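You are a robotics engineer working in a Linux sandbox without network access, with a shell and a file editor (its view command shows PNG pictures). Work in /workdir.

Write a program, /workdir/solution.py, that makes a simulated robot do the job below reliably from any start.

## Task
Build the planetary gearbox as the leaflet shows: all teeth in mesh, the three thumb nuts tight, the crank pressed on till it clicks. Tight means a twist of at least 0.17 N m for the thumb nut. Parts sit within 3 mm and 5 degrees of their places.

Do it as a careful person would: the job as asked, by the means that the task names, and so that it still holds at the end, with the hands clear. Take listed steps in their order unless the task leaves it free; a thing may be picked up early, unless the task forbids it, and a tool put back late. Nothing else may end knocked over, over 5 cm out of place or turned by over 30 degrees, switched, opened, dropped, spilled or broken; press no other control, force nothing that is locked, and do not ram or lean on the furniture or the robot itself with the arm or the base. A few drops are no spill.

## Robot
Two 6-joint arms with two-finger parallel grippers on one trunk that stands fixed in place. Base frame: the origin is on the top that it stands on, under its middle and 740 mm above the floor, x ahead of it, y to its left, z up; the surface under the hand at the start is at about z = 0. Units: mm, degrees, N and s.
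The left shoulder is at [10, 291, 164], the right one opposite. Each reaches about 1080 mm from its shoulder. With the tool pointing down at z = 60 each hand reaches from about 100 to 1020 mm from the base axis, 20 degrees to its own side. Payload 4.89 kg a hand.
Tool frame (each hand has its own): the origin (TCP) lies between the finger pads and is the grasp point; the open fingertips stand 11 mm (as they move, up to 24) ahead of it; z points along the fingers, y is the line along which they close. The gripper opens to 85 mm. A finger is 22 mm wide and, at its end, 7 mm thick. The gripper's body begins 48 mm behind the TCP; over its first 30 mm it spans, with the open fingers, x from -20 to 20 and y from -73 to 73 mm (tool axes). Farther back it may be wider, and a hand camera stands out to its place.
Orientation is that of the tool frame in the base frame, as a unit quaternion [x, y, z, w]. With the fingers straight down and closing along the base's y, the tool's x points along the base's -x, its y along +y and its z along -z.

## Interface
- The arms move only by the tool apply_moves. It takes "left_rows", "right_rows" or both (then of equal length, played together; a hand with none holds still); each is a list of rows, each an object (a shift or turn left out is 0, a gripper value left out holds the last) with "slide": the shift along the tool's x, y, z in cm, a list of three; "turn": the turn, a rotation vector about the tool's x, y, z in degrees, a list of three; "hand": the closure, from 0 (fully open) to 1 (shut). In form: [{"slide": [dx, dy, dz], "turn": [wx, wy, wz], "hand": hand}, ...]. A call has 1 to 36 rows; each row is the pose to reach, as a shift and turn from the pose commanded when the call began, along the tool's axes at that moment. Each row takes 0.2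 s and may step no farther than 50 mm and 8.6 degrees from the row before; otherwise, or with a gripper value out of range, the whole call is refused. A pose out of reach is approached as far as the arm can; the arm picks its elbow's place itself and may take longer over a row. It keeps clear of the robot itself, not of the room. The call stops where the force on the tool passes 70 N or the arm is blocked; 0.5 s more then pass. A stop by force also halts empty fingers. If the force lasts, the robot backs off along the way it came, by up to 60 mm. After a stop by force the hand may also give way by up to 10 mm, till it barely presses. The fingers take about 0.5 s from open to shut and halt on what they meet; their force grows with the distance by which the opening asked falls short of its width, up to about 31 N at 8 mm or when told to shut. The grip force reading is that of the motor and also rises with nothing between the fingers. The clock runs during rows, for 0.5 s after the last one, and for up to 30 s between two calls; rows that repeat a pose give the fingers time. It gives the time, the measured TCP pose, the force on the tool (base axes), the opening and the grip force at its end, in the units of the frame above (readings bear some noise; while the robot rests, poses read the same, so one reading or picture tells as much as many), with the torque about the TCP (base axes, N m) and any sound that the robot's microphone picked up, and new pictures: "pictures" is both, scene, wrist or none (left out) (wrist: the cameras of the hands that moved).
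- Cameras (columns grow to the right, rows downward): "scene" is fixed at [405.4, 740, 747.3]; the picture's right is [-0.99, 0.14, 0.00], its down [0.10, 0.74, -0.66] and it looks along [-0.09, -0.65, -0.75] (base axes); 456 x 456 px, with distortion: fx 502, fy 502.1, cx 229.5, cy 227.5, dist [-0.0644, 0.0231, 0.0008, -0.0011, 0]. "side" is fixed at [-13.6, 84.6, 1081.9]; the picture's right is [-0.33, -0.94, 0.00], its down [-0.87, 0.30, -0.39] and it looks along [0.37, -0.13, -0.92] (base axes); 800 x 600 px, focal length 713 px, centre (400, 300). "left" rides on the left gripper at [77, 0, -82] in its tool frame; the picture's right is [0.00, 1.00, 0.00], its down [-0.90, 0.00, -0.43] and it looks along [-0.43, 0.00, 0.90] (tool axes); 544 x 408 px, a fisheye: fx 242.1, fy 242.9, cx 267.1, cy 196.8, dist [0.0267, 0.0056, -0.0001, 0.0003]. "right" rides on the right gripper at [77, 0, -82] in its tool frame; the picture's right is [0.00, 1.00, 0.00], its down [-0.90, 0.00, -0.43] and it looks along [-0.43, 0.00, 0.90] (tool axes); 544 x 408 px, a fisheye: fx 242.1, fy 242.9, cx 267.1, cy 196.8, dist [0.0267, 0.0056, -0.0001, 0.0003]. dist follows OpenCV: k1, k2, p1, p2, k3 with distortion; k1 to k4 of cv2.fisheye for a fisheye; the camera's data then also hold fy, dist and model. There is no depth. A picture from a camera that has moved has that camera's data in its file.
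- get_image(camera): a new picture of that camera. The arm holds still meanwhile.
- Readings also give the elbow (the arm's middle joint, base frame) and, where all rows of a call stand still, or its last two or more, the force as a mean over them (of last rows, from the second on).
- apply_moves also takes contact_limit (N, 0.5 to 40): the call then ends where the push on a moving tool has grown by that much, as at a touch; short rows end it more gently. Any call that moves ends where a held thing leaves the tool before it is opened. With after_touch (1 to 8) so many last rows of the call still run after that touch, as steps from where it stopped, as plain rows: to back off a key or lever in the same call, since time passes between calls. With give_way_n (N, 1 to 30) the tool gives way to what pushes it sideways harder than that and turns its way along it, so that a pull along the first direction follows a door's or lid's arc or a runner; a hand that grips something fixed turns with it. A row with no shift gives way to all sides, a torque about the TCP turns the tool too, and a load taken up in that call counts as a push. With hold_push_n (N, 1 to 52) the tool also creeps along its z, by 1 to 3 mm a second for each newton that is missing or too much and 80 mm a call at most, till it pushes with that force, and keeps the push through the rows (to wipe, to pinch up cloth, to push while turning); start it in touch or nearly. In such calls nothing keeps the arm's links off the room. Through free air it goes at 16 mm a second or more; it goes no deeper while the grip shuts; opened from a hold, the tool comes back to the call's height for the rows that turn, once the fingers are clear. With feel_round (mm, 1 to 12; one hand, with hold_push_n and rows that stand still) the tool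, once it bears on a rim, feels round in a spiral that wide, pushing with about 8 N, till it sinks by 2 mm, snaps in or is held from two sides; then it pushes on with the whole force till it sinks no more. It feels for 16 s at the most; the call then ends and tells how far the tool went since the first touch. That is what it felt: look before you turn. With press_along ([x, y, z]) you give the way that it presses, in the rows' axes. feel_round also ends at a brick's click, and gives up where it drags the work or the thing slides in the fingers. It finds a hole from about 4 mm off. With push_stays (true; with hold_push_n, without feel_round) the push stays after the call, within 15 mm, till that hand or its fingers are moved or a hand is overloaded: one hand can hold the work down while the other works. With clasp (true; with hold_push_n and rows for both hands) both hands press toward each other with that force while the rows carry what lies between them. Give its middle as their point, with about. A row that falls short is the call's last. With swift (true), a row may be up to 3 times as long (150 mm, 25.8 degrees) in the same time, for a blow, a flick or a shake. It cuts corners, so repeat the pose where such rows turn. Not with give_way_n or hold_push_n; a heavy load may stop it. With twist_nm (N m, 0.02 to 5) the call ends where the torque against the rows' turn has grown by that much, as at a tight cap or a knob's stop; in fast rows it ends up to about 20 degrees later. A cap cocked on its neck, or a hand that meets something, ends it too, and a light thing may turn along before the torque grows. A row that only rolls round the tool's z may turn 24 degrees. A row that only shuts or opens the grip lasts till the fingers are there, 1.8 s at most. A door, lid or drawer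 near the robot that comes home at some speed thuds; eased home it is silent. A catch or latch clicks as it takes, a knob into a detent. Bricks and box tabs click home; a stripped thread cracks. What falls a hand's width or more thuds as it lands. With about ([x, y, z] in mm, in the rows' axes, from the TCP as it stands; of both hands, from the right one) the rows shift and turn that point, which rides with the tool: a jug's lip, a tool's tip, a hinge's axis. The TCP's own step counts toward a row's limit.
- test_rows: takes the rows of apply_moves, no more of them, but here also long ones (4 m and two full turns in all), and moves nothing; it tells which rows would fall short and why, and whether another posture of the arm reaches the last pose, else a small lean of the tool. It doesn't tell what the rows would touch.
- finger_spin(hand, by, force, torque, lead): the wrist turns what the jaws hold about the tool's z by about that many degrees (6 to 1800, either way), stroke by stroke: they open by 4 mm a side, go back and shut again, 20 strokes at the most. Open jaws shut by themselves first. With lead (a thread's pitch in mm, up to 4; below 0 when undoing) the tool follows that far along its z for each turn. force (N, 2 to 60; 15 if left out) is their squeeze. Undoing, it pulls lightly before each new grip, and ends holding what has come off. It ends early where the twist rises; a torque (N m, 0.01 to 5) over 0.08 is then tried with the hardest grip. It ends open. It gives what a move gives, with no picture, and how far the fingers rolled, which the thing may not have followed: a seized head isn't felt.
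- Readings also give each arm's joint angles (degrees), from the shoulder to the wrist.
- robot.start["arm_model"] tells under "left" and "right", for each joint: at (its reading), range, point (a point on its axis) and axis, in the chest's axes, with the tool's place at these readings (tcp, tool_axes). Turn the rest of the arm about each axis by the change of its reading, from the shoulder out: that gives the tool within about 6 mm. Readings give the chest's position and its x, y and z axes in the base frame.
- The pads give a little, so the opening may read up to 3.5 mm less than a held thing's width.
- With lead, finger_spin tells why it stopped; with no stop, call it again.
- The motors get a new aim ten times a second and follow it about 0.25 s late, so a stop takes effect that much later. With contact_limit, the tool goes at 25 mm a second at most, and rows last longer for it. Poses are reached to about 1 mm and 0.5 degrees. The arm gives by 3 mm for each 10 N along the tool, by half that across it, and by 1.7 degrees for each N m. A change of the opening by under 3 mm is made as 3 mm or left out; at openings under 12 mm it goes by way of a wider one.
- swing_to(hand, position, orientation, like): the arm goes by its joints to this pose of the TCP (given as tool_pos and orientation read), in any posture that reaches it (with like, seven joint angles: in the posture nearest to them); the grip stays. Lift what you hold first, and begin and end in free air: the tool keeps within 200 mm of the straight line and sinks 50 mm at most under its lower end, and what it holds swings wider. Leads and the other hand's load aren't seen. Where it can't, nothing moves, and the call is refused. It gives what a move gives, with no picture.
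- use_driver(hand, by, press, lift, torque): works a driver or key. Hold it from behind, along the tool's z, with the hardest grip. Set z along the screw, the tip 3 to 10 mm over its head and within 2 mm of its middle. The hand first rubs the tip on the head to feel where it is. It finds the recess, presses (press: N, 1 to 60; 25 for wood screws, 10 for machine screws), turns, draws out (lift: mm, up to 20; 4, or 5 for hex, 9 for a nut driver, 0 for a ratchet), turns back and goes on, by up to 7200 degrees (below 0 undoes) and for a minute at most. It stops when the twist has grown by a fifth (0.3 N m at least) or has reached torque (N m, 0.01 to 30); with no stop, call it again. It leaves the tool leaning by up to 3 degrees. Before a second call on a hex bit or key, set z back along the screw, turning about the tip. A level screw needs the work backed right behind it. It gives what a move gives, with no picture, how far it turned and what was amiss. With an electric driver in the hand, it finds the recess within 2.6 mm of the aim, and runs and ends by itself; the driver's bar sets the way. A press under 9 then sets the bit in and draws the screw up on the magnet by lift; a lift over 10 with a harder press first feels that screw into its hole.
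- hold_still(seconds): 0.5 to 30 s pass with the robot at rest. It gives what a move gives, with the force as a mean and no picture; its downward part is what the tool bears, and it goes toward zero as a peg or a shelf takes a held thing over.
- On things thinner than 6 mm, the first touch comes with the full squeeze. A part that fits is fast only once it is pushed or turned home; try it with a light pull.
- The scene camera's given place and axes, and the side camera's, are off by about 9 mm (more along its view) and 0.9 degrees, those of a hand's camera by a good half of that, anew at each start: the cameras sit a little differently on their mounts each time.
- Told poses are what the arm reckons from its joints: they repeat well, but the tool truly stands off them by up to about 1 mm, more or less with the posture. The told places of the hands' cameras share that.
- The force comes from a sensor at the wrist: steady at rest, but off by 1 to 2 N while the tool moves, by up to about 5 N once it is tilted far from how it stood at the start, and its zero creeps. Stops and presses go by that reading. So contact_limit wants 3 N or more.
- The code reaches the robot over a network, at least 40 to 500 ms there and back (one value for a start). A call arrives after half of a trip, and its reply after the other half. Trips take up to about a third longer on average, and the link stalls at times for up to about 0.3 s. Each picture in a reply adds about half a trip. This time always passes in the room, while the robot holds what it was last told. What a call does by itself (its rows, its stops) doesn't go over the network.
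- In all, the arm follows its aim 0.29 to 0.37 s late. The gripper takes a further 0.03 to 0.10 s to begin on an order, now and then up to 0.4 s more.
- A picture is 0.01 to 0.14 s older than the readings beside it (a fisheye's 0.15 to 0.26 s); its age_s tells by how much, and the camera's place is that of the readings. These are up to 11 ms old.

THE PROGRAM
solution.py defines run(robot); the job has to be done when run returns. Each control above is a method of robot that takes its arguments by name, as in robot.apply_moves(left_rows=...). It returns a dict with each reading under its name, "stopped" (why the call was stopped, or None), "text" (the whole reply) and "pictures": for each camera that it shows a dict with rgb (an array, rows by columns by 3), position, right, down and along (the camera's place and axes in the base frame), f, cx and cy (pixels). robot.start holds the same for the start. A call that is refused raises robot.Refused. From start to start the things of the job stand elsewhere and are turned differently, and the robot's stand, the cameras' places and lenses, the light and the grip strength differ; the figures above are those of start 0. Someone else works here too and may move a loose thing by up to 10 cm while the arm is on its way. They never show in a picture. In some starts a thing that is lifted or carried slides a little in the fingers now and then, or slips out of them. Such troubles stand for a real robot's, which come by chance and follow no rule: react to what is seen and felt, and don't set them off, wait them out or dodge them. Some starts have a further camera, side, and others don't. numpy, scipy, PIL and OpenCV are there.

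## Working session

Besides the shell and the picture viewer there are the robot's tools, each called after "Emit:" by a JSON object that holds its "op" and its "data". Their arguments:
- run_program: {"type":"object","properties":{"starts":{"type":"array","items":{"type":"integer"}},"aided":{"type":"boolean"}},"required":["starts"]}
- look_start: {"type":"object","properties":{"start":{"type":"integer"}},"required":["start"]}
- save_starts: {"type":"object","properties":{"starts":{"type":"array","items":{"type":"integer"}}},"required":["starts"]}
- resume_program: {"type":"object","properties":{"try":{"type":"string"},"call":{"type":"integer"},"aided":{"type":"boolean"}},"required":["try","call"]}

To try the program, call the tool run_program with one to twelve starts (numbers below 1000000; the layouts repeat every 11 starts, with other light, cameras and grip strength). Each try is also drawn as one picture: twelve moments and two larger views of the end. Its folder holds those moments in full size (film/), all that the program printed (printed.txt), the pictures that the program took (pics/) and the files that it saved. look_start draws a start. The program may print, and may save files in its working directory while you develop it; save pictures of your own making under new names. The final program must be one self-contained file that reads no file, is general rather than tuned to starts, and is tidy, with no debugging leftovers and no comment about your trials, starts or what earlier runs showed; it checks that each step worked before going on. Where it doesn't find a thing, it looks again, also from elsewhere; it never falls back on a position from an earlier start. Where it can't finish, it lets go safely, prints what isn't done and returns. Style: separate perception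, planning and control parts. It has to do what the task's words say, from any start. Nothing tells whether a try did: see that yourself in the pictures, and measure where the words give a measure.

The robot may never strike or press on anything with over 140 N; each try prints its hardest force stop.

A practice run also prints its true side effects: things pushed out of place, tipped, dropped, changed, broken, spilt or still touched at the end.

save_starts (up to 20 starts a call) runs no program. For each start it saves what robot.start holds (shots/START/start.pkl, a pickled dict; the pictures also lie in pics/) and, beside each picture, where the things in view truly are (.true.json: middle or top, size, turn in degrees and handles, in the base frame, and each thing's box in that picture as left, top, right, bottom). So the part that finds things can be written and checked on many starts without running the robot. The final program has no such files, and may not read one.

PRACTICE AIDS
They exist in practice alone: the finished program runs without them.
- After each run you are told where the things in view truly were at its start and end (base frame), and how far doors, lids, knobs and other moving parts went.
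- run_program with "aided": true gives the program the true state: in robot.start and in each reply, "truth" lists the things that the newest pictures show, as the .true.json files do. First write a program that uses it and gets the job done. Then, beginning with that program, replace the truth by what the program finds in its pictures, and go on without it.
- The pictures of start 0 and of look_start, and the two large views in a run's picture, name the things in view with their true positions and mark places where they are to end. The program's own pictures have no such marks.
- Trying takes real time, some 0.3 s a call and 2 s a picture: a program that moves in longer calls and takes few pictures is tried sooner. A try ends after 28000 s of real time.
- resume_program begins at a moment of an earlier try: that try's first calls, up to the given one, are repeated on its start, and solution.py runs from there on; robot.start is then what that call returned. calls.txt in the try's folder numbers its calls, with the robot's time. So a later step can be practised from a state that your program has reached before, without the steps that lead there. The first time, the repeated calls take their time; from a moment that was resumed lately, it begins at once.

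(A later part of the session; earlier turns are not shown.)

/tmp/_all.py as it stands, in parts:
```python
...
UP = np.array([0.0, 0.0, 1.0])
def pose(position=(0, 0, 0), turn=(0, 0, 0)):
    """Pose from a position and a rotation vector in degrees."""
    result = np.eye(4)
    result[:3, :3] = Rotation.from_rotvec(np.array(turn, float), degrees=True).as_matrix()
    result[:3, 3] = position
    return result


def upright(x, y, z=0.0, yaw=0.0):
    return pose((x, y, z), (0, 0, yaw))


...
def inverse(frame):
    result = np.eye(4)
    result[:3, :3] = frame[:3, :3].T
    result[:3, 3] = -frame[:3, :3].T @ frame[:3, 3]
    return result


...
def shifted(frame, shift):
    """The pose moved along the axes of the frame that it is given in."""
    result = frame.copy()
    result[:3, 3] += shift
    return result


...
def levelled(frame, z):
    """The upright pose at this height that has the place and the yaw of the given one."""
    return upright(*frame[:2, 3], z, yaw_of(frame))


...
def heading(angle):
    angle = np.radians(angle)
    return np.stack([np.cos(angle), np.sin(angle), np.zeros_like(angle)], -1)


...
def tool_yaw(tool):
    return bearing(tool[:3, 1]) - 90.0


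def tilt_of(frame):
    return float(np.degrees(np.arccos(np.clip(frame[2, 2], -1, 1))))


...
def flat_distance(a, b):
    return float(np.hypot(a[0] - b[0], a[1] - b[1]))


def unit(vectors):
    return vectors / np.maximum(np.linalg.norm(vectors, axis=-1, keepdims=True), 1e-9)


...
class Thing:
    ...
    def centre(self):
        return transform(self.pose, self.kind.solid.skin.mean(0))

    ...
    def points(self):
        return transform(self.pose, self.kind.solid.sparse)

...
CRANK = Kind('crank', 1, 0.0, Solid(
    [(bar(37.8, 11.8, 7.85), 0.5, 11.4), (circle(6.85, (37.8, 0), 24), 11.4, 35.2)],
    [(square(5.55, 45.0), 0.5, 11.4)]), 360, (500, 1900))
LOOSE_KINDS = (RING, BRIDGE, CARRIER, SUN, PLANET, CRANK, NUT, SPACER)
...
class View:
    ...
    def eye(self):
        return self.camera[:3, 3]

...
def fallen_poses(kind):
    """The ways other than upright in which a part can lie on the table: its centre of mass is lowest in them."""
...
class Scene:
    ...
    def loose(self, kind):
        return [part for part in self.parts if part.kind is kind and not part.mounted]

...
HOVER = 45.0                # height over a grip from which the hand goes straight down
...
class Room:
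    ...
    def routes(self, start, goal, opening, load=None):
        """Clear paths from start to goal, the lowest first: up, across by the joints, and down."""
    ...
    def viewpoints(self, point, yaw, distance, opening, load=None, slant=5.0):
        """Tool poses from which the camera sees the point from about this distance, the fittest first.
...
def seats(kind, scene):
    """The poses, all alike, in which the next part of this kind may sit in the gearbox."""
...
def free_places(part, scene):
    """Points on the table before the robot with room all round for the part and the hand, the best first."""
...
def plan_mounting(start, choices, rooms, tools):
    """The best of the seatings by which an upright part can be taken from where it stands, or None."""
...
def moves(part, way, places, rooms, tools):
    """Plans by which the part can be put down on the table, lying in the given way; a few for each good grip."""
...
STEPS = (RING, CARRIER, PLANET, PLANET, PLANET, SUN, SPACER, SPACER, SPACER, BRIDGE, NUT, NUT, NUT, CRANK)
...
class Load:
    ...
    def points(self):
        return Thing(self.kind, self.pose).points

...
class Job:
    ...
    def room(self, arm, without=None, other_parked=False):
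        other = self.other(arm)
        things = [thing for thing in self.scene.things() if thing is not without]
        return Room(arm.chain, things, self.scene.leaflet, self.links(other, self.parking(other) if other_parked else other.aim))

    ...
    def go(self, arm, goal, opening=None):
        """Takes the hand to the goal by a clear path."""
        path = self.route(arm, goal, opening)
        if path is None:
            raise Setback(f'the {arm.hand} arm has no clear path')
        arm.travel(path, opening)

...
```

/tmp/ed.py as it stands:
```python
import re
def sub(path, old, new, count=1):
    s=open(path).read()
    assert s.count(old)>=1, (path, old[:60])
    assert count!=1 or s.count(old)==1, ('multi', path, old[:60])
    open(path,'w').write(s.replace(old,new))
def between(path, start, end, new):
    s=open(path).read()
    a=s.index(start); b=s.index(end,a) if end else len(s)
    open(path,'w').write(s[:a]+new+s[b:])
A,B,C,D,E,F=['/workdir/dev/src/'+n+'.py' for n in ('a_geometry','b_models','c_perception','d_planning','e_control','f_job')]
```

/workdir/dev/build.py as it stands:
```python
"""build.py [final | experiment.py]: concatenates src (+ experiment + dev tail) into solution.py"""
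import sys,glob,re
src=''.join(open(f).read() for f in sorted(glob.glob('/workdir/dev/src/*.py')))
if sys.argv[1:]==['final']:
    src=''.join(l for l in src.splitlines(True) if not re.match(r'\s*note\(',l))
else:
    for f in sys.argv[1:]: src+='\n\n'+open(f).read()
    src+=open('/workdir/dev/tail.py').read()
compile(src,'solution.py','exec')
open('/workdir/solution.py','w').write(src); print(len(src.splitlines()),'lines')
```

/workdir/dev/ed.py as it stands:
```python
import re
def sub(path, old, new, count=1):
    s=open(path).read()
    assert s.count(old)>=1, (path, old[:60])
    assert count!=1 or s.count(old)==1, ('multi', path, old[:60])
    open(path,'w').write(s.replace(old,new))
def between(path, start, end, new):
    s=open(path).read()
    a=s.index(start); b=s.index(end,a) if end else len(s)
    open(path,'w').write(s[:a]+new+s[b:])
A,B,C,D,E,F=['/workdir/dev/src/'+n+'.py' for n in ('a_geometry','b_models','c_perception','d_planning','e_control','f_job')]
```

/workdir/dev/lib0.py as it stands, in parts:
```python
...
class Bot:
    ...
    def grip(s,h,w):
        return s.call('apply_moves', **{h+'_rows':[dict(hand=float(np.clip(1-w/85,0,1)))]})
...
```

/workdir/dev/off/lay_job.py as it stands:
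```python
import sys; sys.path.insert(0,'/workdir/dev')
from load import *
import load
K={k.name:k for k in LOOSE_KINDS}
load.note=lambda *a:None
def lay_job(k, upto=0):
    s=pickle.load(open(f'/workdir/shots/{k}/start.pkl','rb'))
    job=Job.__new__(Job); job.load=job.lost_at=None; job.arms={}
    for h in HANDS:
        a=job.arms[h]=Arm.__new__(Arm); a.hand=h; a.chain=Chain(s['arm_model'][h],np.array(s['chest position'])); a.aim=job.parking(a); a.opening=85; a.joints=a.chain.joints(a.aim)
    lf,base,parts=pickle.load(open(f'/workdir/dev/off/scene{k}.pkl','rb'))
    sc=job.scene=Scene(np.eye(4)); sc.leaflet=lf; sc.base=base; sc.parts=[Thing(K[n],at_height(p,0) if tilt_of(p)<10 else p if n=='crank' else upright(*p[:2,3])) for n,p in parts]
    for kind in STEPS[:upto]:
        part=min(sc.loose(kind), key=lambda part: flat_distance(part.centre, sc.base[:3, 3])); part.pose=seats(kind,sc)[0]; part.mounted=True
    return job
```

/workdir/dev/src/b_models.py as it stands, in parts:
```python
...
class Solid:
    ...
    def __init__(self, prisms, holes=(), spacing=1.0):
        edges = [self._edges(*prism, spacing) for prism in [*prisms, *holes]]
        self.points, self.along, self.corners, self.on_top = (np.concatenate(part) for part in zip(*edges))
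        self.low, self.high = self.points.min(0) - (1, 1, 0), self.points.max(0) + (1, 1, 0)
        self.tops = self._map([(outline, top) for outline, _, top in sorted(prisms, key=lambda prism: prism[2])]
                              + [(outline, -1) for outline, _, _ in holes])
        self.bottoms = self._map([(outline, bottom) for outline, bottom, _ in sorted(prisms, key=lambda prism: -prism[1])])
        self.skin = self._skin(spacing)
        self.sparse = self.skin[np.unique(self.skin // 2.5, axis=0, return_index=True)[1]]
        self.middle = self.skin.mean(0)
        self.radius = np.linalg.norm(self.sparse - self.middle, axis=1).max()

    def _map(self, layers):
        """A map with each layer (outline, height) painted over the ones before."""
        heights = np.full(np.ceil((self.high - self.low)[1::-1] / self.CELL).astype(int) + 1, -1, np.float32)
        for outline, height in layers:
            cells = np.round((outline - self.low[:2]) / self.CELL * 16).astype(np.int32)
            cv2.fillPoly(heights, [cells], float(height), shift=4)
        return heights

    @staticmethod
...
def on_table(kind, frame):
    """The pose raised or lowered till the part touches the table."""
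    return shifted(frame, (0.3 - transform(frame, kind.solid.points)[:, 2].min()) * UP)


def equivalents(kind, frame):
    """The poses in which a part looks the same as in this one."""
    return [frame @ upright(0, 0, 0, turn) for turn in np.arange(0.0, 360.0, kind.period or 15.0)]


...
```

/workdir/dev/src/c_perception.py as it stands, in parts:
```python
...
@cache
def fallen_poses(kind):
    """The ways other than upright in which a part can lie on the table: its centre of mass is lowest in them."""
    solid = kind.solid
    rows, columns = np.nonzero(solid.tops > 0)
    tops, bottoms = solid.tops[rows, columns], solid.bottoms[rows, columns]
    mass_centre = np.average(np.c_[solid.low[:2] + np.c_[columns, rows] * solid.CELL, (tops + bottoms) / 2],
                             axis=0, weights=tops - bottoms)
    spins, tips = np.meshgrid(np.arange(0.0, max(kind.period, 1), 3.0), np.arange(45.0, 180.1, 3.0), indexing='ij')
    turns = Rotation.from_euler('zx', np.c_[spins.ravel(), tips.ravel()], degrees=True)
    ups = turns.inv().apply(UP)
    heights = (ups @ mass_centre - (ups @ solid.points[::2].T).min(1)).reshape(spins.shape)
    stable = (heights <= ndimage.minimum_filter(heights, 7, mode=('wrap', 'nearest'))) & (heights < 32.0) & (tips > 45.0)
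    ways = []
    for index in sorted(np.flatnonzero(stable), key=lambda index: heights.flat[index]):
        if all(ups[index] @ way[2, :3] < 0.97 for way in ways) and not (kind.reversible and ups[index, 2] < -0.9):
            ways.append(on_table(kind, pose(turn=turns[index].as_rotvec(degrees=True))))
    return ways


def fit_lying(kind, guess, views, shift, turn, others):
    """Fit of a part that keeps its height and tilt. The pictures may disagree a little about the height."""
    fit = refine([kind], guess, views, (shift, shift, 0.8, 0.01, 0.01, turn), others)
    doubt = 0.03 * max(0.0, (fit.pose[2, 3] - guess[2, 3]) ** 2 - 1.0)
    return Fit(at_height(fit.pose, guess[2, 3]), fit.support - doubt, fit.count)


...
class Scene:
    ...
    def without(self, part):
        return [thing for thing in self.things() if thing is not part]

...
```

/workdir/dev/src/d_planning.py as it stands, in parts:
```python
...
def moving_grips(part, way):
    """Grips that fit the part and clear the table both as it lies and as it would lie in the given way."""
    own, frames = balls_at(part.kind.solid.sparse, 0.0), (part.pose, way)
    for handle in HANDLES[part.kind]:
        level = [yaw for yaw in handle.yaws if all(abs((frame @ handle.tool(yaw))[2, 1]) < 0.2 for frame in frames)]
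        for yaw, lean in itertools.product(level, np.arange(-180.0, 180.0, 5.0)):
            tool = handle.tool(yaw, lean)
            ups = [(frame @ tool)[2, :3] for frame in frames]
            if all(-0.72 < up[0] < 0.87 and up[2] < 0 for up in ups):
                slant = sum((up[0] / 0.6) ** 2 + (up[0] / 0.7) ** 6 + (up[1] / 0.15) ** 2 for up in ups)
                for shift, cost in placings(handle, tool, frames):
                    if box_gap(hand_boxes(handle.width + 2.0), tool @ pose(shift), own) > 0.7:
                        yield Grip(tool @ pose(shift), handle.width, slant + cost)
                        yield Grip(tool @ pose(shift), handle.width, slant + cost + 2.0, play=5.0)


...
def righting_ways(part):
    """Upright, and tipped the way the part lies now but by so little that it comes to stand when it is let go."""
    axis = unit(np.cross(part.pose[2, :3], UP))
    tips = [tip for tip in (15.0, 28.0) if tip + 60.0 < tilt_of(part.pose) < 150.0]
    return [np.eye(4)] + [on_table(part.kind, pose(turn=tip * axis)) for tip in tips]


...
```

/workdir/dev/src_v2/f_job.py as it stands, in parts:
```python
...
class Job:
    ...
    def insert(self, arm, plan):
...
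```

View /workdir/dev/v/lay.png

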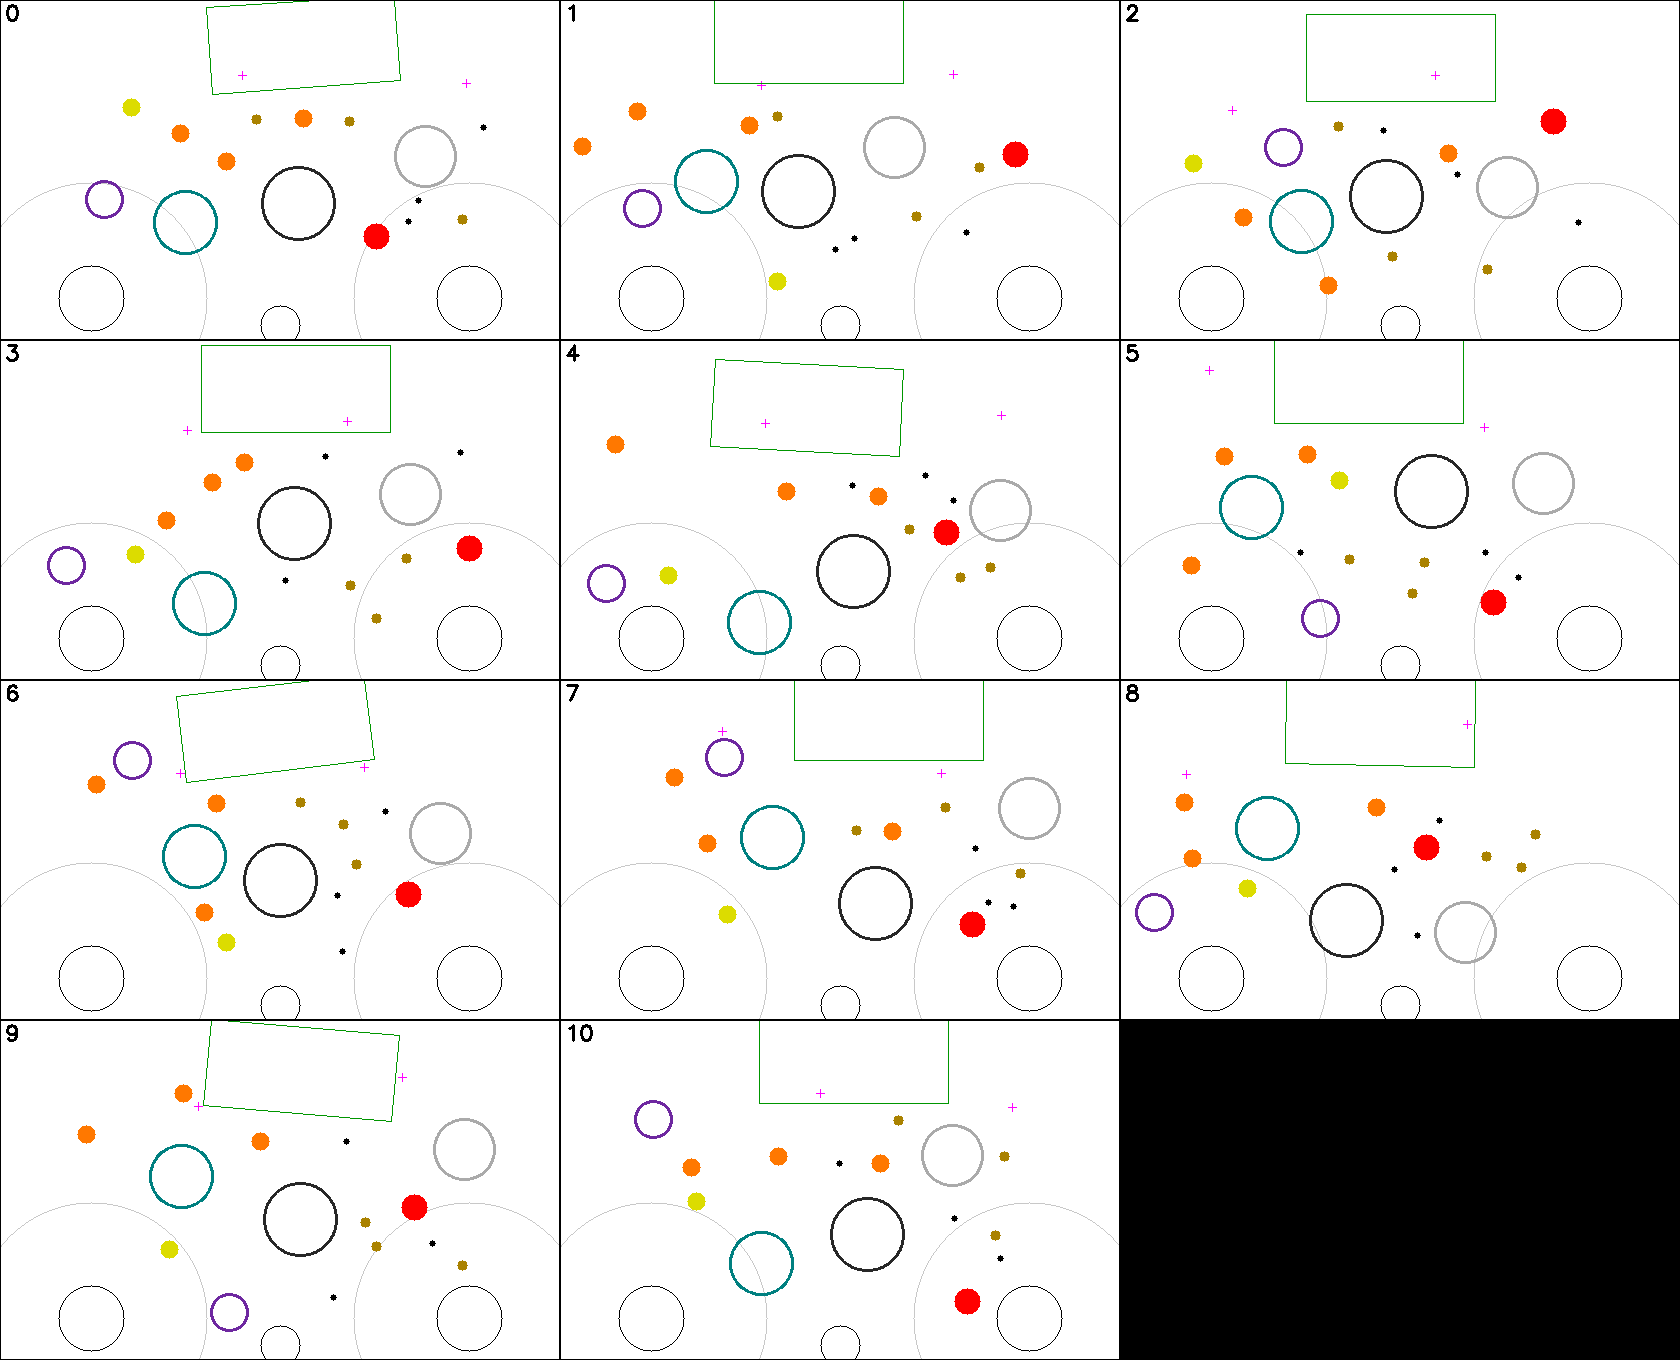

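```bash
cd /workdir && python - <<'EOF'
exec(open('/workdir/dev/ed.py').read())
between(D, '''def righting_ways(part):''', '''def can_turn_on''', '''def righting_ways(part):
    """Upright; and where that is more of a turn than the wrist can give, tipped by so little that the part comes to
    stand when it is let go."""
    axis = unit(np.cross(part.pose[2, :3], UP))
    tips = (15.0, 28.0) if 100.0 < tilt_of(part.pose) < 150.0 else ()
    return [np.eye(4)] + [on_table(part.kind, pose(turn=tip * axis)) for tip in tips]


''')
between(D, '''    plan = plan_mounting(part.pose, choices, rooms, tools) if part.standing''', '''    fallen = [equivalents''', '''    mounting = partial(plan_mounting, choices=choices, rooms=rooms, tools=tools)
    plan = mounting(part.pose) if part.standing else None
    if plan is not None or not choices:
        return plan
    places = free_places(part, scene)
    handy = list(itertools.islice((place for place in places
                                   if any(mounting(upright(*place, 0.0, yaw)) for yaw in (0, 90, 180, 270))), 25))
    for way in righting_ways(part):
        for plan in itertools.islice(moves(part, [way], handy, rooms, tools), 100):
            if mounting(levelled(plan.goal, 0.0)):
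                return plan
''')
EOF
cat > dev/off/plan2.py <<'EOF'
import sys; sys.path.insert(0,'/workdir/dev/off')
from lay_job import *
def settle(kind,goal):
    return levelled(goal,0) if tilt_of(goal)<35 else goal
def routes_ok(job,part,p):
    kind=part.kind; arm=job.arms[p.hand]; pick=part.pose@p.grip.tool; room=job.room(arm,None,True)
    vp=next(room.viewpoints(part.centre,tool_yaw(pick),165,p.grip.opening),None)
    hov=shifted(pick,HOVER*UP); flags=''
    if vp is None: flags+=' NOVIEW'
    else:
        if next(room.routes(arm.aim,vp,p.grip.opening),None) is None: flags+=' NOROUTE1'
        if next(room.routes(vp,hov,p.grip.opening),None) is None: flags+=' NOROUTE2'
    L=Thing(kind,inverse(p.grip.tool)); room=job.room(arm,part,True)
    if next(room.routes(hov,shifted(p.goal@p.grip.tool,(82-p.goal[2,3] if p.mounts else 45)*UP),p.grip.width,L),None) is None: flags+=' NOROUTE3'
    return flags
def chain_of(job,part):
    out=[]; kind=part.kind
    for _ in range(6):
        t0=time.time()
        try: p=job.plan(part)
        except Setback: out.append(f'NOPLAN({time.time()-t0:.0f}s)'); return out,False
        dt=time.time()-t0; pick=part.pose@p.grip.tool
        out.append(p.hand[0]+('' if p.mounts else f"({180-tilt_of(pick):.0f}>{180-tilt_of(p.goal@p.grip.tool):.0f} to{tilt_of(p.goal):.0f} w{p.grip.width:.0f} {flat_distance(part.centre,p.goal[:3,3]):.0f}mm {dt:.0f}s)")+routes_ok(job,part,p))
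        part.pose=settle(kind,p.goal) if not p.mounts else p.goal
        if p.mounts: part.mounted=True; return out,True
    return out+['LOOP'],False
if __name__=='__main__':
  if sys.argv[1]=='lay':
    for k in map(int,sys.argv[2:]):
        job=lay_job(k); sc=job.scene; res=[]
        for kind in STEPS:
            part=min(sc.loose(kind), key=lambda part: flat_distance(part.centre, sc.base[:3, 3]))
            out,ok=chain_of(job,part); res.append(kind.name[:4]+':'+' '.join(out))
            if not ok: part.pose=seats(kind,sc)[0]; part.mounted=True
        print(k,' '.join(res),flush=True)
  else:
    rng=np.random.default_rng(int(sys.argv[1])); t00=time.time()
    while time.time()-t00<float(sys.argv[2]):
        k=rng.integers(11); step=rng.choice([1,2,3,4,5,5,6,7,8,9,10,11,12,13,13]); job=lay_job(k,step); sc=job.scene; kind=STEPS[step]
        part=sc.loose(kind)[0]; ways=[np.eye(4)]+fallen_poses(kind)*2; way=ways[rng.integers(len(ways))]
        oth=np.vstack([t.points for t in sc.without(part)]+[sc.leaflet[:,:3]])
        while True:
            r=rng.uniform(85,130) if rng.random()<.6 else rng.uniform(130,350)
            c=sc.base[:3,3]+r*heading(rng.uniform(0,360))
            part.pose=upright(*c[:2],0,rng.uniform(0,360))@way
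            if 100<c[0]<500 and cdist(part.points,oth).min()>2 and flat_distance(c,(60,420*np.sign(c[1])))>110 and flat_distance(c,(0,0))>90: break
        c=part.centre.round(); tl=tilt_of(part.pose); gapd=cdist(part.points,oth).min()
        out,ok=chain_of(job,part)
        print('ok ' if ok else 'BAD',k,step,kind.name[:8],c,f'tilt {tl:.0f} gap {gapd:.0f}',' '.join(out),flush=True)
EOF
(timeout 570 python dev/off/plan2.py lay 4 5 8 9 10 > /tmp/p1.txt 2>&1 ; timeout 300 python dev/off/plan2.py 2 200 >> /tmp/p1.txt 2>&1) & timeout 570 python dev/off/plan2.py 1 420 > /tmp/p2.txt 2>&1; wait; cat /tmp/p1.txt /tmp/p2.txt
```

```text
4 ring:l plan:l(10>10 to0 w10 164mm 3s) l plan:r plan:l plan:l sun :l(20>20 to0 w18 87mm 6s) l spac:r spac:r spac:r bear:r thum:r thum:r(15>15 to0 w24 68mm 4s) r thum:r(15>15 to0 w24 129mm 2s) r cran:r(4>4 to90 w12 24mm 1s) r(45>45 to0 w14 20mm 0s) r
5 ring:l plan:l plan:l plan:l plan:l(20>20 to0 w20 121mm 3s) l sun :l spac:r spac:r(15>15 to0 w15 69mm 5s) r spac:l bear:r thum:r thum:r thum:l cran:r(6>6 to90 w12 18mm 1s) r(45>45 to0 w14 38mm 0s) r
8 ring:l plan:l(15>15 to0 w10 273mm 3s) l plan:l plan:l plan:l sun :l(5>5 to0 w18 35mm 5s) l spac:r spac:l spac:l bear:r thum:r thum:r thum:r(0>0 to0 w24 82mm 3s) l cran:r(45>45 to0 w14 28mm 0s) r
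9 ring:l plan:l plan:l plan:l(5>5 to0 w20 74mm 4s) l plan:l sun :l(5>5 to0 w18 12mm 5s) l spac:r spac:r spac:r(15>15 to0 w15 122mm 3s) r bear:r thum:r thum:r thum:r(40>40 to0 w24 160mm 3s) r cran:r(1>1 to90 w12 17mm 1s) r(45>45 to0 w14 20mm 0s) r
10 ring:l plan:l plan:r plan:l plan:l sun :l spac:l spac:r spac:r(25>25 to0 w15 129mm 3s) r bear:r thum:r thum:r(10>10 to0 w24 74mm 5s) r thum:r cran:r(29>29 to90 w12 67mm 2s) r(14>14 to90 w12 22mm 1s) r(45>45 to0 w14 140mm 0s) r
ok  9 4 planet g [ 156. -134.    8.] tilt 0 gap 22 r
ok  3 13 crank [ 166. -326.   10.] tilt 90 gap 218 r(45>45 to0 w14 123mm 0s) r
ok  0 3 planet g [ 296. -161.   18.] tilt 129 gap 24 r(19>20 to90 w40 51mm 3s) r(45>45 to0 w40 0mm 2s) r
BAD 3 13 crank [423.  50.  26.] tilt 180 gap 28 l(0>0 to180 w24 89mm 6s) l(0>0 to180 w24 20mm 6s) l(0>0 to180 w24 20mm 6s) l(0>0 to180 w24 20mm 6s) l(0>0 to180 w24 20mm 6s) l(0>0 to180 w24 20mm 6s) LOOP
ok  10 4 planet g [ 321. -137.   20.] tilt 90 gap 11 r(0>0 to90 w24 108mm 3s) r(45>45 to0 w40 0mm 2s) r
ok  9 7 spacer [305.  54.   8.] tilt 90 gap 14 l(0>0 to90 w15 72mm 4s) l(45>45 to0 w15 0mm 3s) l
ok  5 1 planet c [ 454. -174.   27.] tilt 105 gap 5 r(35>55 to15 w20 256mm 0s) r
ok  7 10 thumb nu [132. -15.  12.] tilt 90 gap 23 r(5>5 to90 w13 99mm 6s) l(45>45 to0 w24 0mm 5s) l
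ok  10 3 planet g [391. -45.  20.] tilt 90 gap 26 r(35>55 to0 w40 148mm 3s) l
ok  1 5 sun gear [219.  20.  14.] tilt 0 gap 6 l
BAD 4 13 crank [ 247. -173.   17.] tilt 147 gap 36 r(21>21 to147 w14 34mm 3s) r(21>21 to147 w14 22mm 3s) r(21>21 to147 w14 22mm 3s) r(21>21 to147 w14 22mm 3s) r(21>21 to147 w14 22mm 3s) r(21>21 to147 w14 22mm 3s) LOOP
ok  8 1 planet c [281. 197.  21.] tilt 180 gap 6 l(35>40 to105 w20 84mm 1s) l(60>45 to0 w10 0mm 0s) l
BAD 5 13 crank [510. -42.  17.] tilt 147 gap 9 NOPLAN(1s)
ok  4 2 planet g [ 419. -277.   20.] tilt 90 gap 37 r(0>0 to90 w40 49mm 4s) r(30>60 to0 w40 0mm 4s) r
ok  2 1 planet c [281. 178.  21.] tilt 180 gap 25 l(40>35 to105 w20 66mm 1s) l(60>45 to0 w10 0mm 0s) l
ok  10 1 planet c [ 299. -168.   21.] tilt 180 gap 3 r(35>40 to105 w20 304mm 1s) l(60>45 to0 w10 0mm 1s) l
ok  6 11 thumb nu [ 226. -249.   12.] tilt 90 gap 31 r(45>45 to0 w24 49mm 5s) r
ok  4 7 spacer [200. 151.   8.] tilt 90 gap 93 l(5>5 to90 w15 8mm 6s) l(45>45 to0 w15 40mm 5s) l
ok  5 12 thumb nu [392. 271.  12.] tilt 90 gap 139 l(0>0 to90 w24 9mm 3s) l(45>45 to0 w24 0mm 2s) l
BAD 1 9 bearing  [151. 121.  11.] tilt 180 gap 22 l(5>5 to180 w18 254mm 5s) l(10>10 to180 w18 0mm 5s) l(10>10 to180 w18 0mm 5s) l(10>10 to180 w18 0mm 6s) l(10>10 to180 w18 0mm 4s) l(10>10 to180 w18 0mm 4s) LOOP
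BAD 5 9 bearing  [491.  79.  11.] tilt 180 gap 2 l(0>0 to180 w18 150mm 4s) NOROUTE3 l(0>0 to180 w18 0mm 4s) l(0>0 to180 w18 0mm 4s) l(0>0 to180 w18 0mm 4s) l(0>0 to180 w18 0mm 4s) l(0>0 to180 w18 0mm 4s) LOOP
ok  7 5 sun gear [ 202. -377.   18.] tilt 108 gap 7 r(37>37 to108 w40 164mm 2s) r(48>45 to15 w18 47mm 2s) r
ok  8 5 sun gear [126.  26.  18.] tilt 111 gap 9 l(4>4 to111 w40 272mm 3s) l(51>45 to15 w40 4mm 1s) l
ok  5 7 spacer [341.  54.   8.] tilt 90 gap 42 l(45>45 to0 w15 34mm 3s) l
ok  10 5 sun gear [ 282. -152.   18.] tilt 108 gap 4 r(53>40 to15 w18 272mm 2s) l
ok  1 6 spacer [282. 187.   8.] tilt 90 gap 7 l(5>5 to90 w15 78mm 6s) l(35>55 to0 w15 0mm 5s) l
ok  1 1 planet c [422.  62.  21.] tilt 180 gap 14 l(30>45 to105 w20 246mm 1s) l(20>57 to28 w20 3mm 0s) l
ok  3 8 spacer [192. -51.   8.] tilt 90 gap 34 r(35>55 to0 w15 78mm 2s) l
ok  3 6 spacer [407.  12.   8.] tilt 90 gap 14 l(0>0 to90 w15 85mm 5s) l(45>45 to0 w15 0mm 4s) l
ok  8 12 thumb nu [256. -28.   6.] tilt 180 gap 51 r(55>35 to90 w24 74mm 2s) r(45>45 to0 w24 0mm 2s) r
ok  6 11 thumb nu [320. 113.   6.] tilt 180 gap 29 l(55>35 to90 w24 48mm 4s) l(45>45 to0 w24 0mm 3s) l
ok  2 12 thumb nu [251. 260.   6.] tilt 180 gap 141 l(55>35 to90 w24 7mm 3s) l(45>45 to0 w24 0mm 2s) l
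ok  9 12 thumb nu [216. 262.   6.] tilt 180 gap 221 l(55>35 to90 w24 7mm 3s) l(45>45 to0 w24 40mm 2s) l
BAD 7 9 bearing  [ 460. -284.   11.] tilt 180 gap 14 r(0>0 to180 w18 156mm 4s) r(0>0 to180 w18 0mm 3s) r(0>0 to180 w18 0mm 4s) r(0>0 to180 w18 0mm 4s) r(0>0 to180 w18 0mm 4s) r(0>0 to180 w18 0mm 4s) LOOP
ok  8 5 sun gear [278. -47.  18.] tilt 111 gap 24 r(51>45 to15 w18 173mm 2s) l
ok  8 12 thumb nu [158.  23.  12.] tilt 90 gap 8 r(0>0 to90 w13 80mm 3s) r(45>45 to0 w24 40mm 2s) r
ok  1 8 spacer [ 258. -114.    8.] tilt 90 gap 40 r(35>55 to0 w15 34mm 2s) r
ok  1 6 spacer [310. 223.   8.] tilt 90 gap 41 l(45>45 to0 w15 38mm 5s) l
ok  9 5 sun gear [ 240. -159.   14.] tilt 0 gap 14 r
ok  1 5 sun gear [406.  73.  14.] tilt 0 gap 10 l
ok  4 3 planet g [ 428. -158.   18.] tilt 129 gap 5 r(14>25 to90 w40 131mm 3s) r(45>45 to0 w40 0mm 3s) r
ok  3 7 spacer [378.  44.   8.] tilt 90 gap 11 l(45>45 to0 w15 70mm 3s) l
ok  0 5 sun gear [163. -67.  18.] tilt 108 gap 6 r(28>52 to28 w40 188mm 3s) l
BAD 0 13 crank [353.  27.  26.] tilt 180 gap 7 l(0>0 to180 w24 105mm 6s) l(0>0 to180 w24 20mm 6s) l(0>0 to180 w24 20mm 6s) l(0>0 to180 w24 20mm 6s) l(0>0 to180 w24 20mm 6s) l(0>0 to180 w24 20mm 7s) LOOP
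ok  4 10 thumb nu [ 259. -111.    7.] tilt 0 gap 3 r
ok  10 13 crank [141. 180.  10.] tilt 0 gap 152 l
ok  6 10 thumb nu [ 288. -125.   12.] tilt 90 gap 32 l(40>50 to0 w24 77mm 5s) r
BAD 9 9 bearing  [ 387. -199.   11.] tilt 180 gap 29 r(0>0 to180 w18 214mm 4s) r(0>0 to180 w18 0mm 4s) r(0>0 to180 w18 0mm 4s) r(0>0 to180 w18 0mm 4s) r(0>0 to180 w18 0mm 4s) r(0>0 to180 w18 0mm 4s) LOOP
ok  4 4 planet g [ 222. -247.   18.] tilt 129 gap 10 r(6>45 to90 w40 233mm 2s) r(45>45 to0 w40 0mm 2s) r
ok  1 6 spacer [310. 189.   8.] tilt 90 gap 7 l(15>15 to90 w15 65mm 5s) l(45>45 to0 w15 40mm 5s) l
ok  4 3 planet g [ 253. -220.   18.] tilt 129 gap 21 r(59>42 to28 w40 212mm 3s) r
ok  5 2 planet g [263. -86.  20.] tilt 90 gap 18 r(45>45 to0 w40 272mm 6s) r
ok  10 8 spacer [ 141. -109.    7.] tilt 0 gap 27 r
BAD 0 13 crank [356. -83.  17.] tilt 147 gap 5 NOPLAN(2s)
ok  1 4 planet g [378. 154.  18.] tilt 129 gap 4 r(44>57 to28 w40 170mm 4s) r
ok  0 4 planet g [146.  19.  15.] tilt 180 gap 36 l(45>45 to90 w40 161mm 5s) l(35>55 to0 w40 0mm 2s) l
ok  2 3 planet g [365. -41.  15.] tilt 180 gap 6 r(45>45 to90 w40 182mm 4s) r(45>45 to0 w40 0mm 4s) r
ok  7 1 planet c [415.  26.  27.] tilt 105 gap 52 l(60>45 to0 w10 55mm 0s) l
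ok  9 1 planet c [ 399. -243.   21.] tilt 180 gap 43 r(35>40 to105 w20 8mm 1s) r(60>45 to0 w10 0mm 0s) r
ok  6 5 sun gear [122.  96.  18.] tilt 108 gap 82 l(3>3 to108 w40 87mm 3s) l(38>55 to15 w40 4mm 3s) l
ok  6 6 spacer [366.  27.   8.] tilt 90 gap 4 r(35>55 to0 w15 76mm 5s) l
ok  10 3 planet g [340. -24.  15.] tilt 180 gap 5 r(45>45 to90 w40 123mm 3s) l(45>45 to0 w40 0mm 3s) l
ok  10 2 planet g [206. 125.   8.] tilt 0 gap 88 l
ok  3 11 thumb nu [447. 253.  12.] tilt 90 gap 98 l(35>55 to0 w24 9mm 3s) l
ok  1 6 spacer [191.  78.   7.] tilt 0 gap 19 l
ok  5 8 spacer [ 430. -190.    8.] tilt 90 gap 36 r(35>55 to0 w15 42mm 2s) r
ok  2 3 planet g [189.  68.  15.] tilt 180 gap 7 l(45>45 to90 w40 116mm 4s) l(40>50 to0 w40 0mm 4s) l
ok  10 5 sun gear [ 187. -187.   18.] tilt 108 gap 35 r(7>7 to108 w18 276mm 3s) r(48>45 to15 w18 4mm 2s) r
BAD 7 13 crank [ 167. -156.   17.] tilt 147 gap 5 NOPLAN(1s)
ok  6 2 planet g [490. -17.  15.] tilt 180 gap 22 r(45>45 to90 w40 128mm 4s) l(45>45 to0 w40 0mm 4s) l
ok  5 9 bearing  [352. 159.   3.] tilt 0 gap 40 l
ok  0 13 crank [ 238. -208.   10.] tilt 90 gap 65 r(45>45 to0 w14 94mm 0s) r
BAD 10 13 crank [170.   6.  17.] tilt 147 gap 7 NOPLAN(1s)
ok  10 3 planet g [ 218. -160.   15.] tilt 180 gap 6 r(45>45 to90 w40 264mm 4s) l(45>45 to0 w40 0mm 3s) l
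ok  6 7 spacer [182. -25.   8.] tilt 90 gap 8 r(15>0 to90 w15 134mm 5s) r(45>45 to0 w15 40mm 3s) r
ok  1 5 sun gear [216.  11.  18.] tilt 108 gap 18 l(43>50 to15 w40 273mm 3s) l
ok  4 11 thumb nu [275.  52.  12.] tilt 90 gap 14 l(0>0 to90 w24 70mm 3s) l(45>45 to0 w24 0mm 2s) l
ok  2 8 spacer [350. 338.   8.] tilt 90 gap 187 l(35>55 to0 w15 10mm 2s) l
ok  4 2 planet g [168.  84.  20.] tilt 90 gap 20 l(45>45 to0 w40 120mm 4s) l
ok  4 8 spacer [188.  98.   8.] tilt 90 gap 41 l(45>45 to0 w15 42mm 2s) l
ok  10 10 thumb nu [ 190. -345.   12.] tilt 90 gap 36 r(35>35 to90 w24 103mm 5s) r(60>30 to0 w24 40mm 5s) r
ok  3 5 sun gear [208. -16.  18.] tilt 108 gap 5 r(43>50 to15 w40 125mm 2s) l
BAD 6 13 crank [227. 103.  17.] tilt 147 gap 2 NOPLAN(1s)
ok  7 5 sun gear [ 238. -199.   18.] tilt 108 gap 18 r(7>7 to108 w18 47mm 2s) r(48>45 to15 w18 45mm 2s) r
ok  9 10 thumb nu [ 227. -147.   12.] tilt 90 gap 26 r(5>5 to90 w13 143mm 5s) r(45>45 to0 w24 0mm 4s) r
ok  9 1 planet c [221.  91.   7.] tilt 0 gap 38 l
ok  1 10 thumb nu [227. -95.   6.] tilt 180 gap 52 r(55>35 to90 w24 35mm 5s) l(45>45 to0 w24 0mm 5s) r
BAD 10 13 crank [118. -47.  17.] tilt 147 gap 14 NOPLAN(1s)
ok  8 3 planet g [147.  23.   8.] tilt 0 gap 2 l
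ok  6 9 bearing  [ 340. -124.    3.] tilt 0 gap 13 r
ok  8 12 thumb nu [ 131. -148.   12.] tilt 90 gap 180 r(10>5 to90 w13 27mm 3s) r(45>45 to0 w24 40mm 2s) r
ok  4 11 thumb nu [169.  85.   6.] tilt 180 gap 29 l(55>35 to90 w24 83mm 3s) l(45>45 to0 w24 0mm 3s) l
ok  5 6 spacer [473. -38.   8.] tilt 90 gap 4 r(5>5 to90 w15 125mm 5s) r(35>55 to0 w15 0mm 4s) l
ok  6 2 planet g [445. 176.   8.] tilt 0 gap 40 l
ok  0 7 spacer [178.  -7.   8.] tilt 90 gap 8 r(45>45 to0 w15 89mm 4s) l
```

```bash
cd /workdir && python - <<'EOF'
exec(open('/workdir/dev/ed.py').read())
sub(B, '''        self.radius = np.linalg.norm(self.sparse - self.middle, axis=1).max()
''', '''        self.radius = np.linalg.norm(self.sparse - self.middle, axis=1).max()
        rows, columns = np.nonzero(self.tops > 0)
        tops, bottoms = self.tops[rows, columns], self.bottoms[rows, columns]
        self.mass_centre = np.average(np.c_[self.low[:2] + np.c_[columns, rows] * self.CELL, (tops + bottoms) / 2],
                                      axis=0, weights=tops - bottoms)

    def mass_heights(self, ups):
        """Height of the centre of mass over the table, for each of the solid's directions that may point up."""
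        return ups @ self.mass_centre - (ups @ self.points[::2].T).min(1)
''')
between(C, '''@cache
def fallen_poses(kind):''', '''def fit_lying''', '')
sub(B, '''def equivalents(kind, frame):''', '''@cache
def fallen_poses(kind):
    """The ways other than upright in which a part can lie on the table: its centre of mass is lowest in them."""
    spins, tips = np.meshgrid(np.arange(0.0, max(kind.period, 1), 3.0), np.arange(45.0, 180.1, 3.0), indexing='ij')
    turns = Rotation.from_euler('zx', np.c_[spins.ravel(), tips.ravel()], degrees=True)
    ups = turns.inv().apply(UP)
    heights = kind.solid.mass_heights(ups).reshape(spins.shape)
    stable = (heights <= ndimage.minimum_filter(heights, 7, mode=('wrap', 'nearest'))) & (heights < 32.0) & (tips > 45.0)
    stable[:, -1] = np.all(heights[:, -1] < heights[:, -2])
    ways = []
    for index in sorted(np.flatnonzero(stable), key=lambda index: heights.flat[index]):
        if all(ups[index] @ way[2, :3] < 0.97 for way in ways) and not (kind.reversible and ups[index, 2] < -0.9):
            ways.append(on_table(kind, pose(turn=turns[index].as_rotvec(degrees=True))))
    return ways


def equivalents(kind, frame):''')
between(D, '''def righting_ways(part):''', '''def can_turn_on''', '''def righting_ways(part):
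    """Upright; and where that is more of a turn than the wrist can give, tipped by so little that the part comes to
    stand when it is let go."""
    tilt, axis = tilt_of(part.pose), unit(np.cross(part.pose[2, :3], UP))
    ways = [np.eye(4)]
    for tip in (15.0, 28.0, 45.0, 58.0) if 100.0 < tilt < 170.0 else ():
        ups = np.array([pose(turn=turn * axis)[2, :3] for turn in np.arange(0.0, tip + 12.0, 4.0)])
        if 70.0 < tilt - tip < 106.0 and np.all(np.diff(part.kind.solid.mass_heights(ups)) > 0):
            ways.append(on_table(part.kind, pose(turn=tip * axis)))
    return ways


''')
EOF
sed -i 's/return levelled(goal,0) if tilt_of(goal)<35 else goal/return levelled(goal,0) if tilt_of(goal)<62 else goal/' dev/off/plan2.py
cat > /tmp/t.py <<'EOF'
import sys; sys.path.insert(0,'/workdir/dev/off')
from plan2 import *
for k in LOOSE_KINDS:
    print(k.name, k.solid.mass_centre, [(round(tilt_of(w)), w[2,:3].round(2).tolist(), [round(tilt_of(x)) for x in righting_ways(Thing(k,w))]) for w in fallen_poses(k)])
rng=np.random.default_rng(3)
for i in range(10):
    job=lay_job(rng.integers(11),13); sc=job.scene; part=sc.loose(CRANK)[0]; way=[w for w in fallen_poses(CRANK) if tilt_of(w)>140][0]
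    oth=np.vstack([t.points for t in sc.without(part)]+[sc.leaflet[:,:3]])
    while True:
        c=sc.base[:3,3]+rng.uniform(90,250)*heading(rng.uniform(0,360)); part.pose=upright(*c[:2],0,rng.uniform(0,360))@way
        if 130<c[0]<500 and cdist(part.points,oth).min()>2 and flat_distance(c,(60,420*np.sign(c[1])))>130: break
    print(part.centre.round(), round(cdist(part.points,oth).min()), chain_of(job,part),flush=True)
EOF
python /tmp/t.py
```

```text
ring gear [ 0.   -0.02 10.05] []
bearing bridge [0.01 0.06 3.89] [(180, [0.0, 0.0, -1.0], [0])]
planet carrier [-0.   -0.03  6.53] [(180, [0.0, 0.0, -1.0], [0]), (105, [0.84, 0.48, -0.26], [0, 15, 28])]
sun gear [ 0.    0.01 15.86] [(111, [0.66, 0.66, -0.36], [0, 15, 28]), (108, [0.92, 0.25, -0.31], [0, 15, 28]), (108, [0.25, 0.92, -0.31], [0, 15, 28]), (180, [0.0, 0.0, -1.0], [0])]
planet gear [0.   0.01 8.98] [(180, [0.0, 0.0, -1.0], [0]), (129, [0.2, 0.75, -0.63], [0, 28, 45, 58]), (90, [0.26, 0.97, 0.0], [0])]
crank [22.4   0.01 10.38] [(90, [-0.1, -0.99, 0.0], [0]), (90, [-0.1, 0.99, 0.0], [0]), (147, [0.46, -0.3, -0.84], [0, 45, 58]), (147, [0.46, 0.3, -0.84], [0, 45, 58])]
thumb nut [0.01 0.01 7.33] [(180, [0.0, 0.0, -1.0], [0]), (90, [0.0, 1.0, 0.0], [0])]
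spacer [0.   0.01 7.4 ] [(90, [0.0, 1.0, 0.0], [0])]
[180. -18.  17.] 24 (['r(57>45 to45 w14 92mm 0s)', 'r'], True)
[ 240. -239.   17.] 93 (['NOPLAN(1s)'], False)
[295.  53.  17.] 23 (['l(22>22 to147 w14 74mm 1s)', 'l(37>52 to58 w14 11mm 0s)', 'l'], True)
[ 332. -218.   17.] 75 (['r(57>45 to45 w14 19mm 0s)', 'r'], True)
[401. 130.  17.] 55 (['l(43>61 to45 w14 76mm 0s)', 'l'], True)
[282. 174.  17.] 146 (['NOPLAN(1s)'], False)
[ 267. -191.   17.] 116 (['r(57>45 to45 w14 9mm 0s)', 'r'], True)
[ 180. -201.   17.] 123 (['r(58>46 to45 w14 52mm 0s)', 'r'], True)
[ 273. -136.   17.] 68 (['NOPLAN(1s)'], False)
[ 361. -124.   17.] 12 (['l(42>60 to45 w14 86mm 0s)', 'r'], True)
```

```bash
cd /workdir && python - <<'EOF'
exec(open('/workdir/dev/ed.py').read())
sub(D, "[2, 1]) < 0.2 for frame in frames)]", "[2, 1]) < 0.35 for frame in frames)]")
EOF
sed -i 's/range(10)/range(16)/' /tmp/t.py; python /tmp/t.py | tail -16
```

```text
[180. -18.  17.] 24 (['r(57>45 to45 w14 92mm 0s)', 'r'], True)
[ 240. -239.   17.] 93 (['r(17>17 to147 w24 23mm 1s)', 'r(44>62 to45 w14 29mm 0s)', 'r'], True)
[295.  53.  17.] 23 (['l(22>22 to147 w14 74mm 1s)', 'l(44>62 to45 w14 12mm 0s)', 'l'], True)
[ 332. -218.   17.] 75 (['r(57>45 to45 w14 19mm 0s)', 'r'], True)
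[401. 130.  17.] 55 (['l(43>61 to45 w14 76mm 0s)', 'l'], True)
[282. 174.  17.] 146 (['l(17>17 to147 w24 18mm 1s)', 'l(59>48 to45 w14 12mm 0s)', 'l'], True)
[ 267. -191.   17.] 116 (['r(57>45 to45 w14 9mm 0s)', 'r'], True)
[ 180. -201.   17.] 123 (['r(58>46 to45 w14 52mm 0s)', 'r'], True)
[ 273. -136.   17.] 68 (['r(17>17 to147 w24 43mm 1s)', 'r(42>60 to45 w14 12mm 0s)', 'r'], True)
[ 361. -124.   17.] 12 (['l(42>60 to45 w14 86mm 0s)', 'r'], True)
[ 264. -159.   17.] 18 (['l(42>60 to45 w14 101mm 0s)', 'r'], True)
[352. 178.  17.] 139 (['l(59>48 to45 w14 9mm 0s)', 'l'], True)
[282. 128.  17.] 80 (['r(42>60 to45 w14 19mm 0s)', 'l'], True)
[ 212. -218.   17.] 73 (['r(32>57 to58 w14 19mm 0s)', 'r'], True)
[ 330. -178.   17.] 32 (['r(57>45 to45 w14 41mm 0s)', 'r'], True)
[ 280. -293.   17.] 140 (['r(17>17 to147 w24 29mm 1s)', 'r(44>62 to45 w14 40mm 0s)', 'r'], True)
```

```bash
cd /workdir && python dev/build.py && python dev/off/names.py solution.py && cat dev/tr.sh
```

```text
2348 lines
undefined set()
unused ['restore']
unknown attrs set()
#!/bin/bash
# tr.sh RUN [from] [to]: compact trace
f=$(ls -d /workdir/runs/$1*|head -1)/trace.txt
grep -v "test_rows.*every row" $f | awk -v a=${2:-0} -v b=${3:-99999} '{ if ($1 ~ /^[0-9]+$/) n=$1; if (n>=a && n<=b) print }' | sed "s/apply_moves //; s/'//g; s/_rows//; s/get_image {camera: /pic /; s/contact_limit/cl/" | sed -E "s/ ?(left|right) joints allow a turn about the tools z of: \[[^]]*\]//g; s/the force on the tool changed by as much as was asked; the commanded pose now lies on the rows line, as far along as the tool got/TOUCH/; s/stopped in row/row/" | cut -c1-${W:-230}
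```

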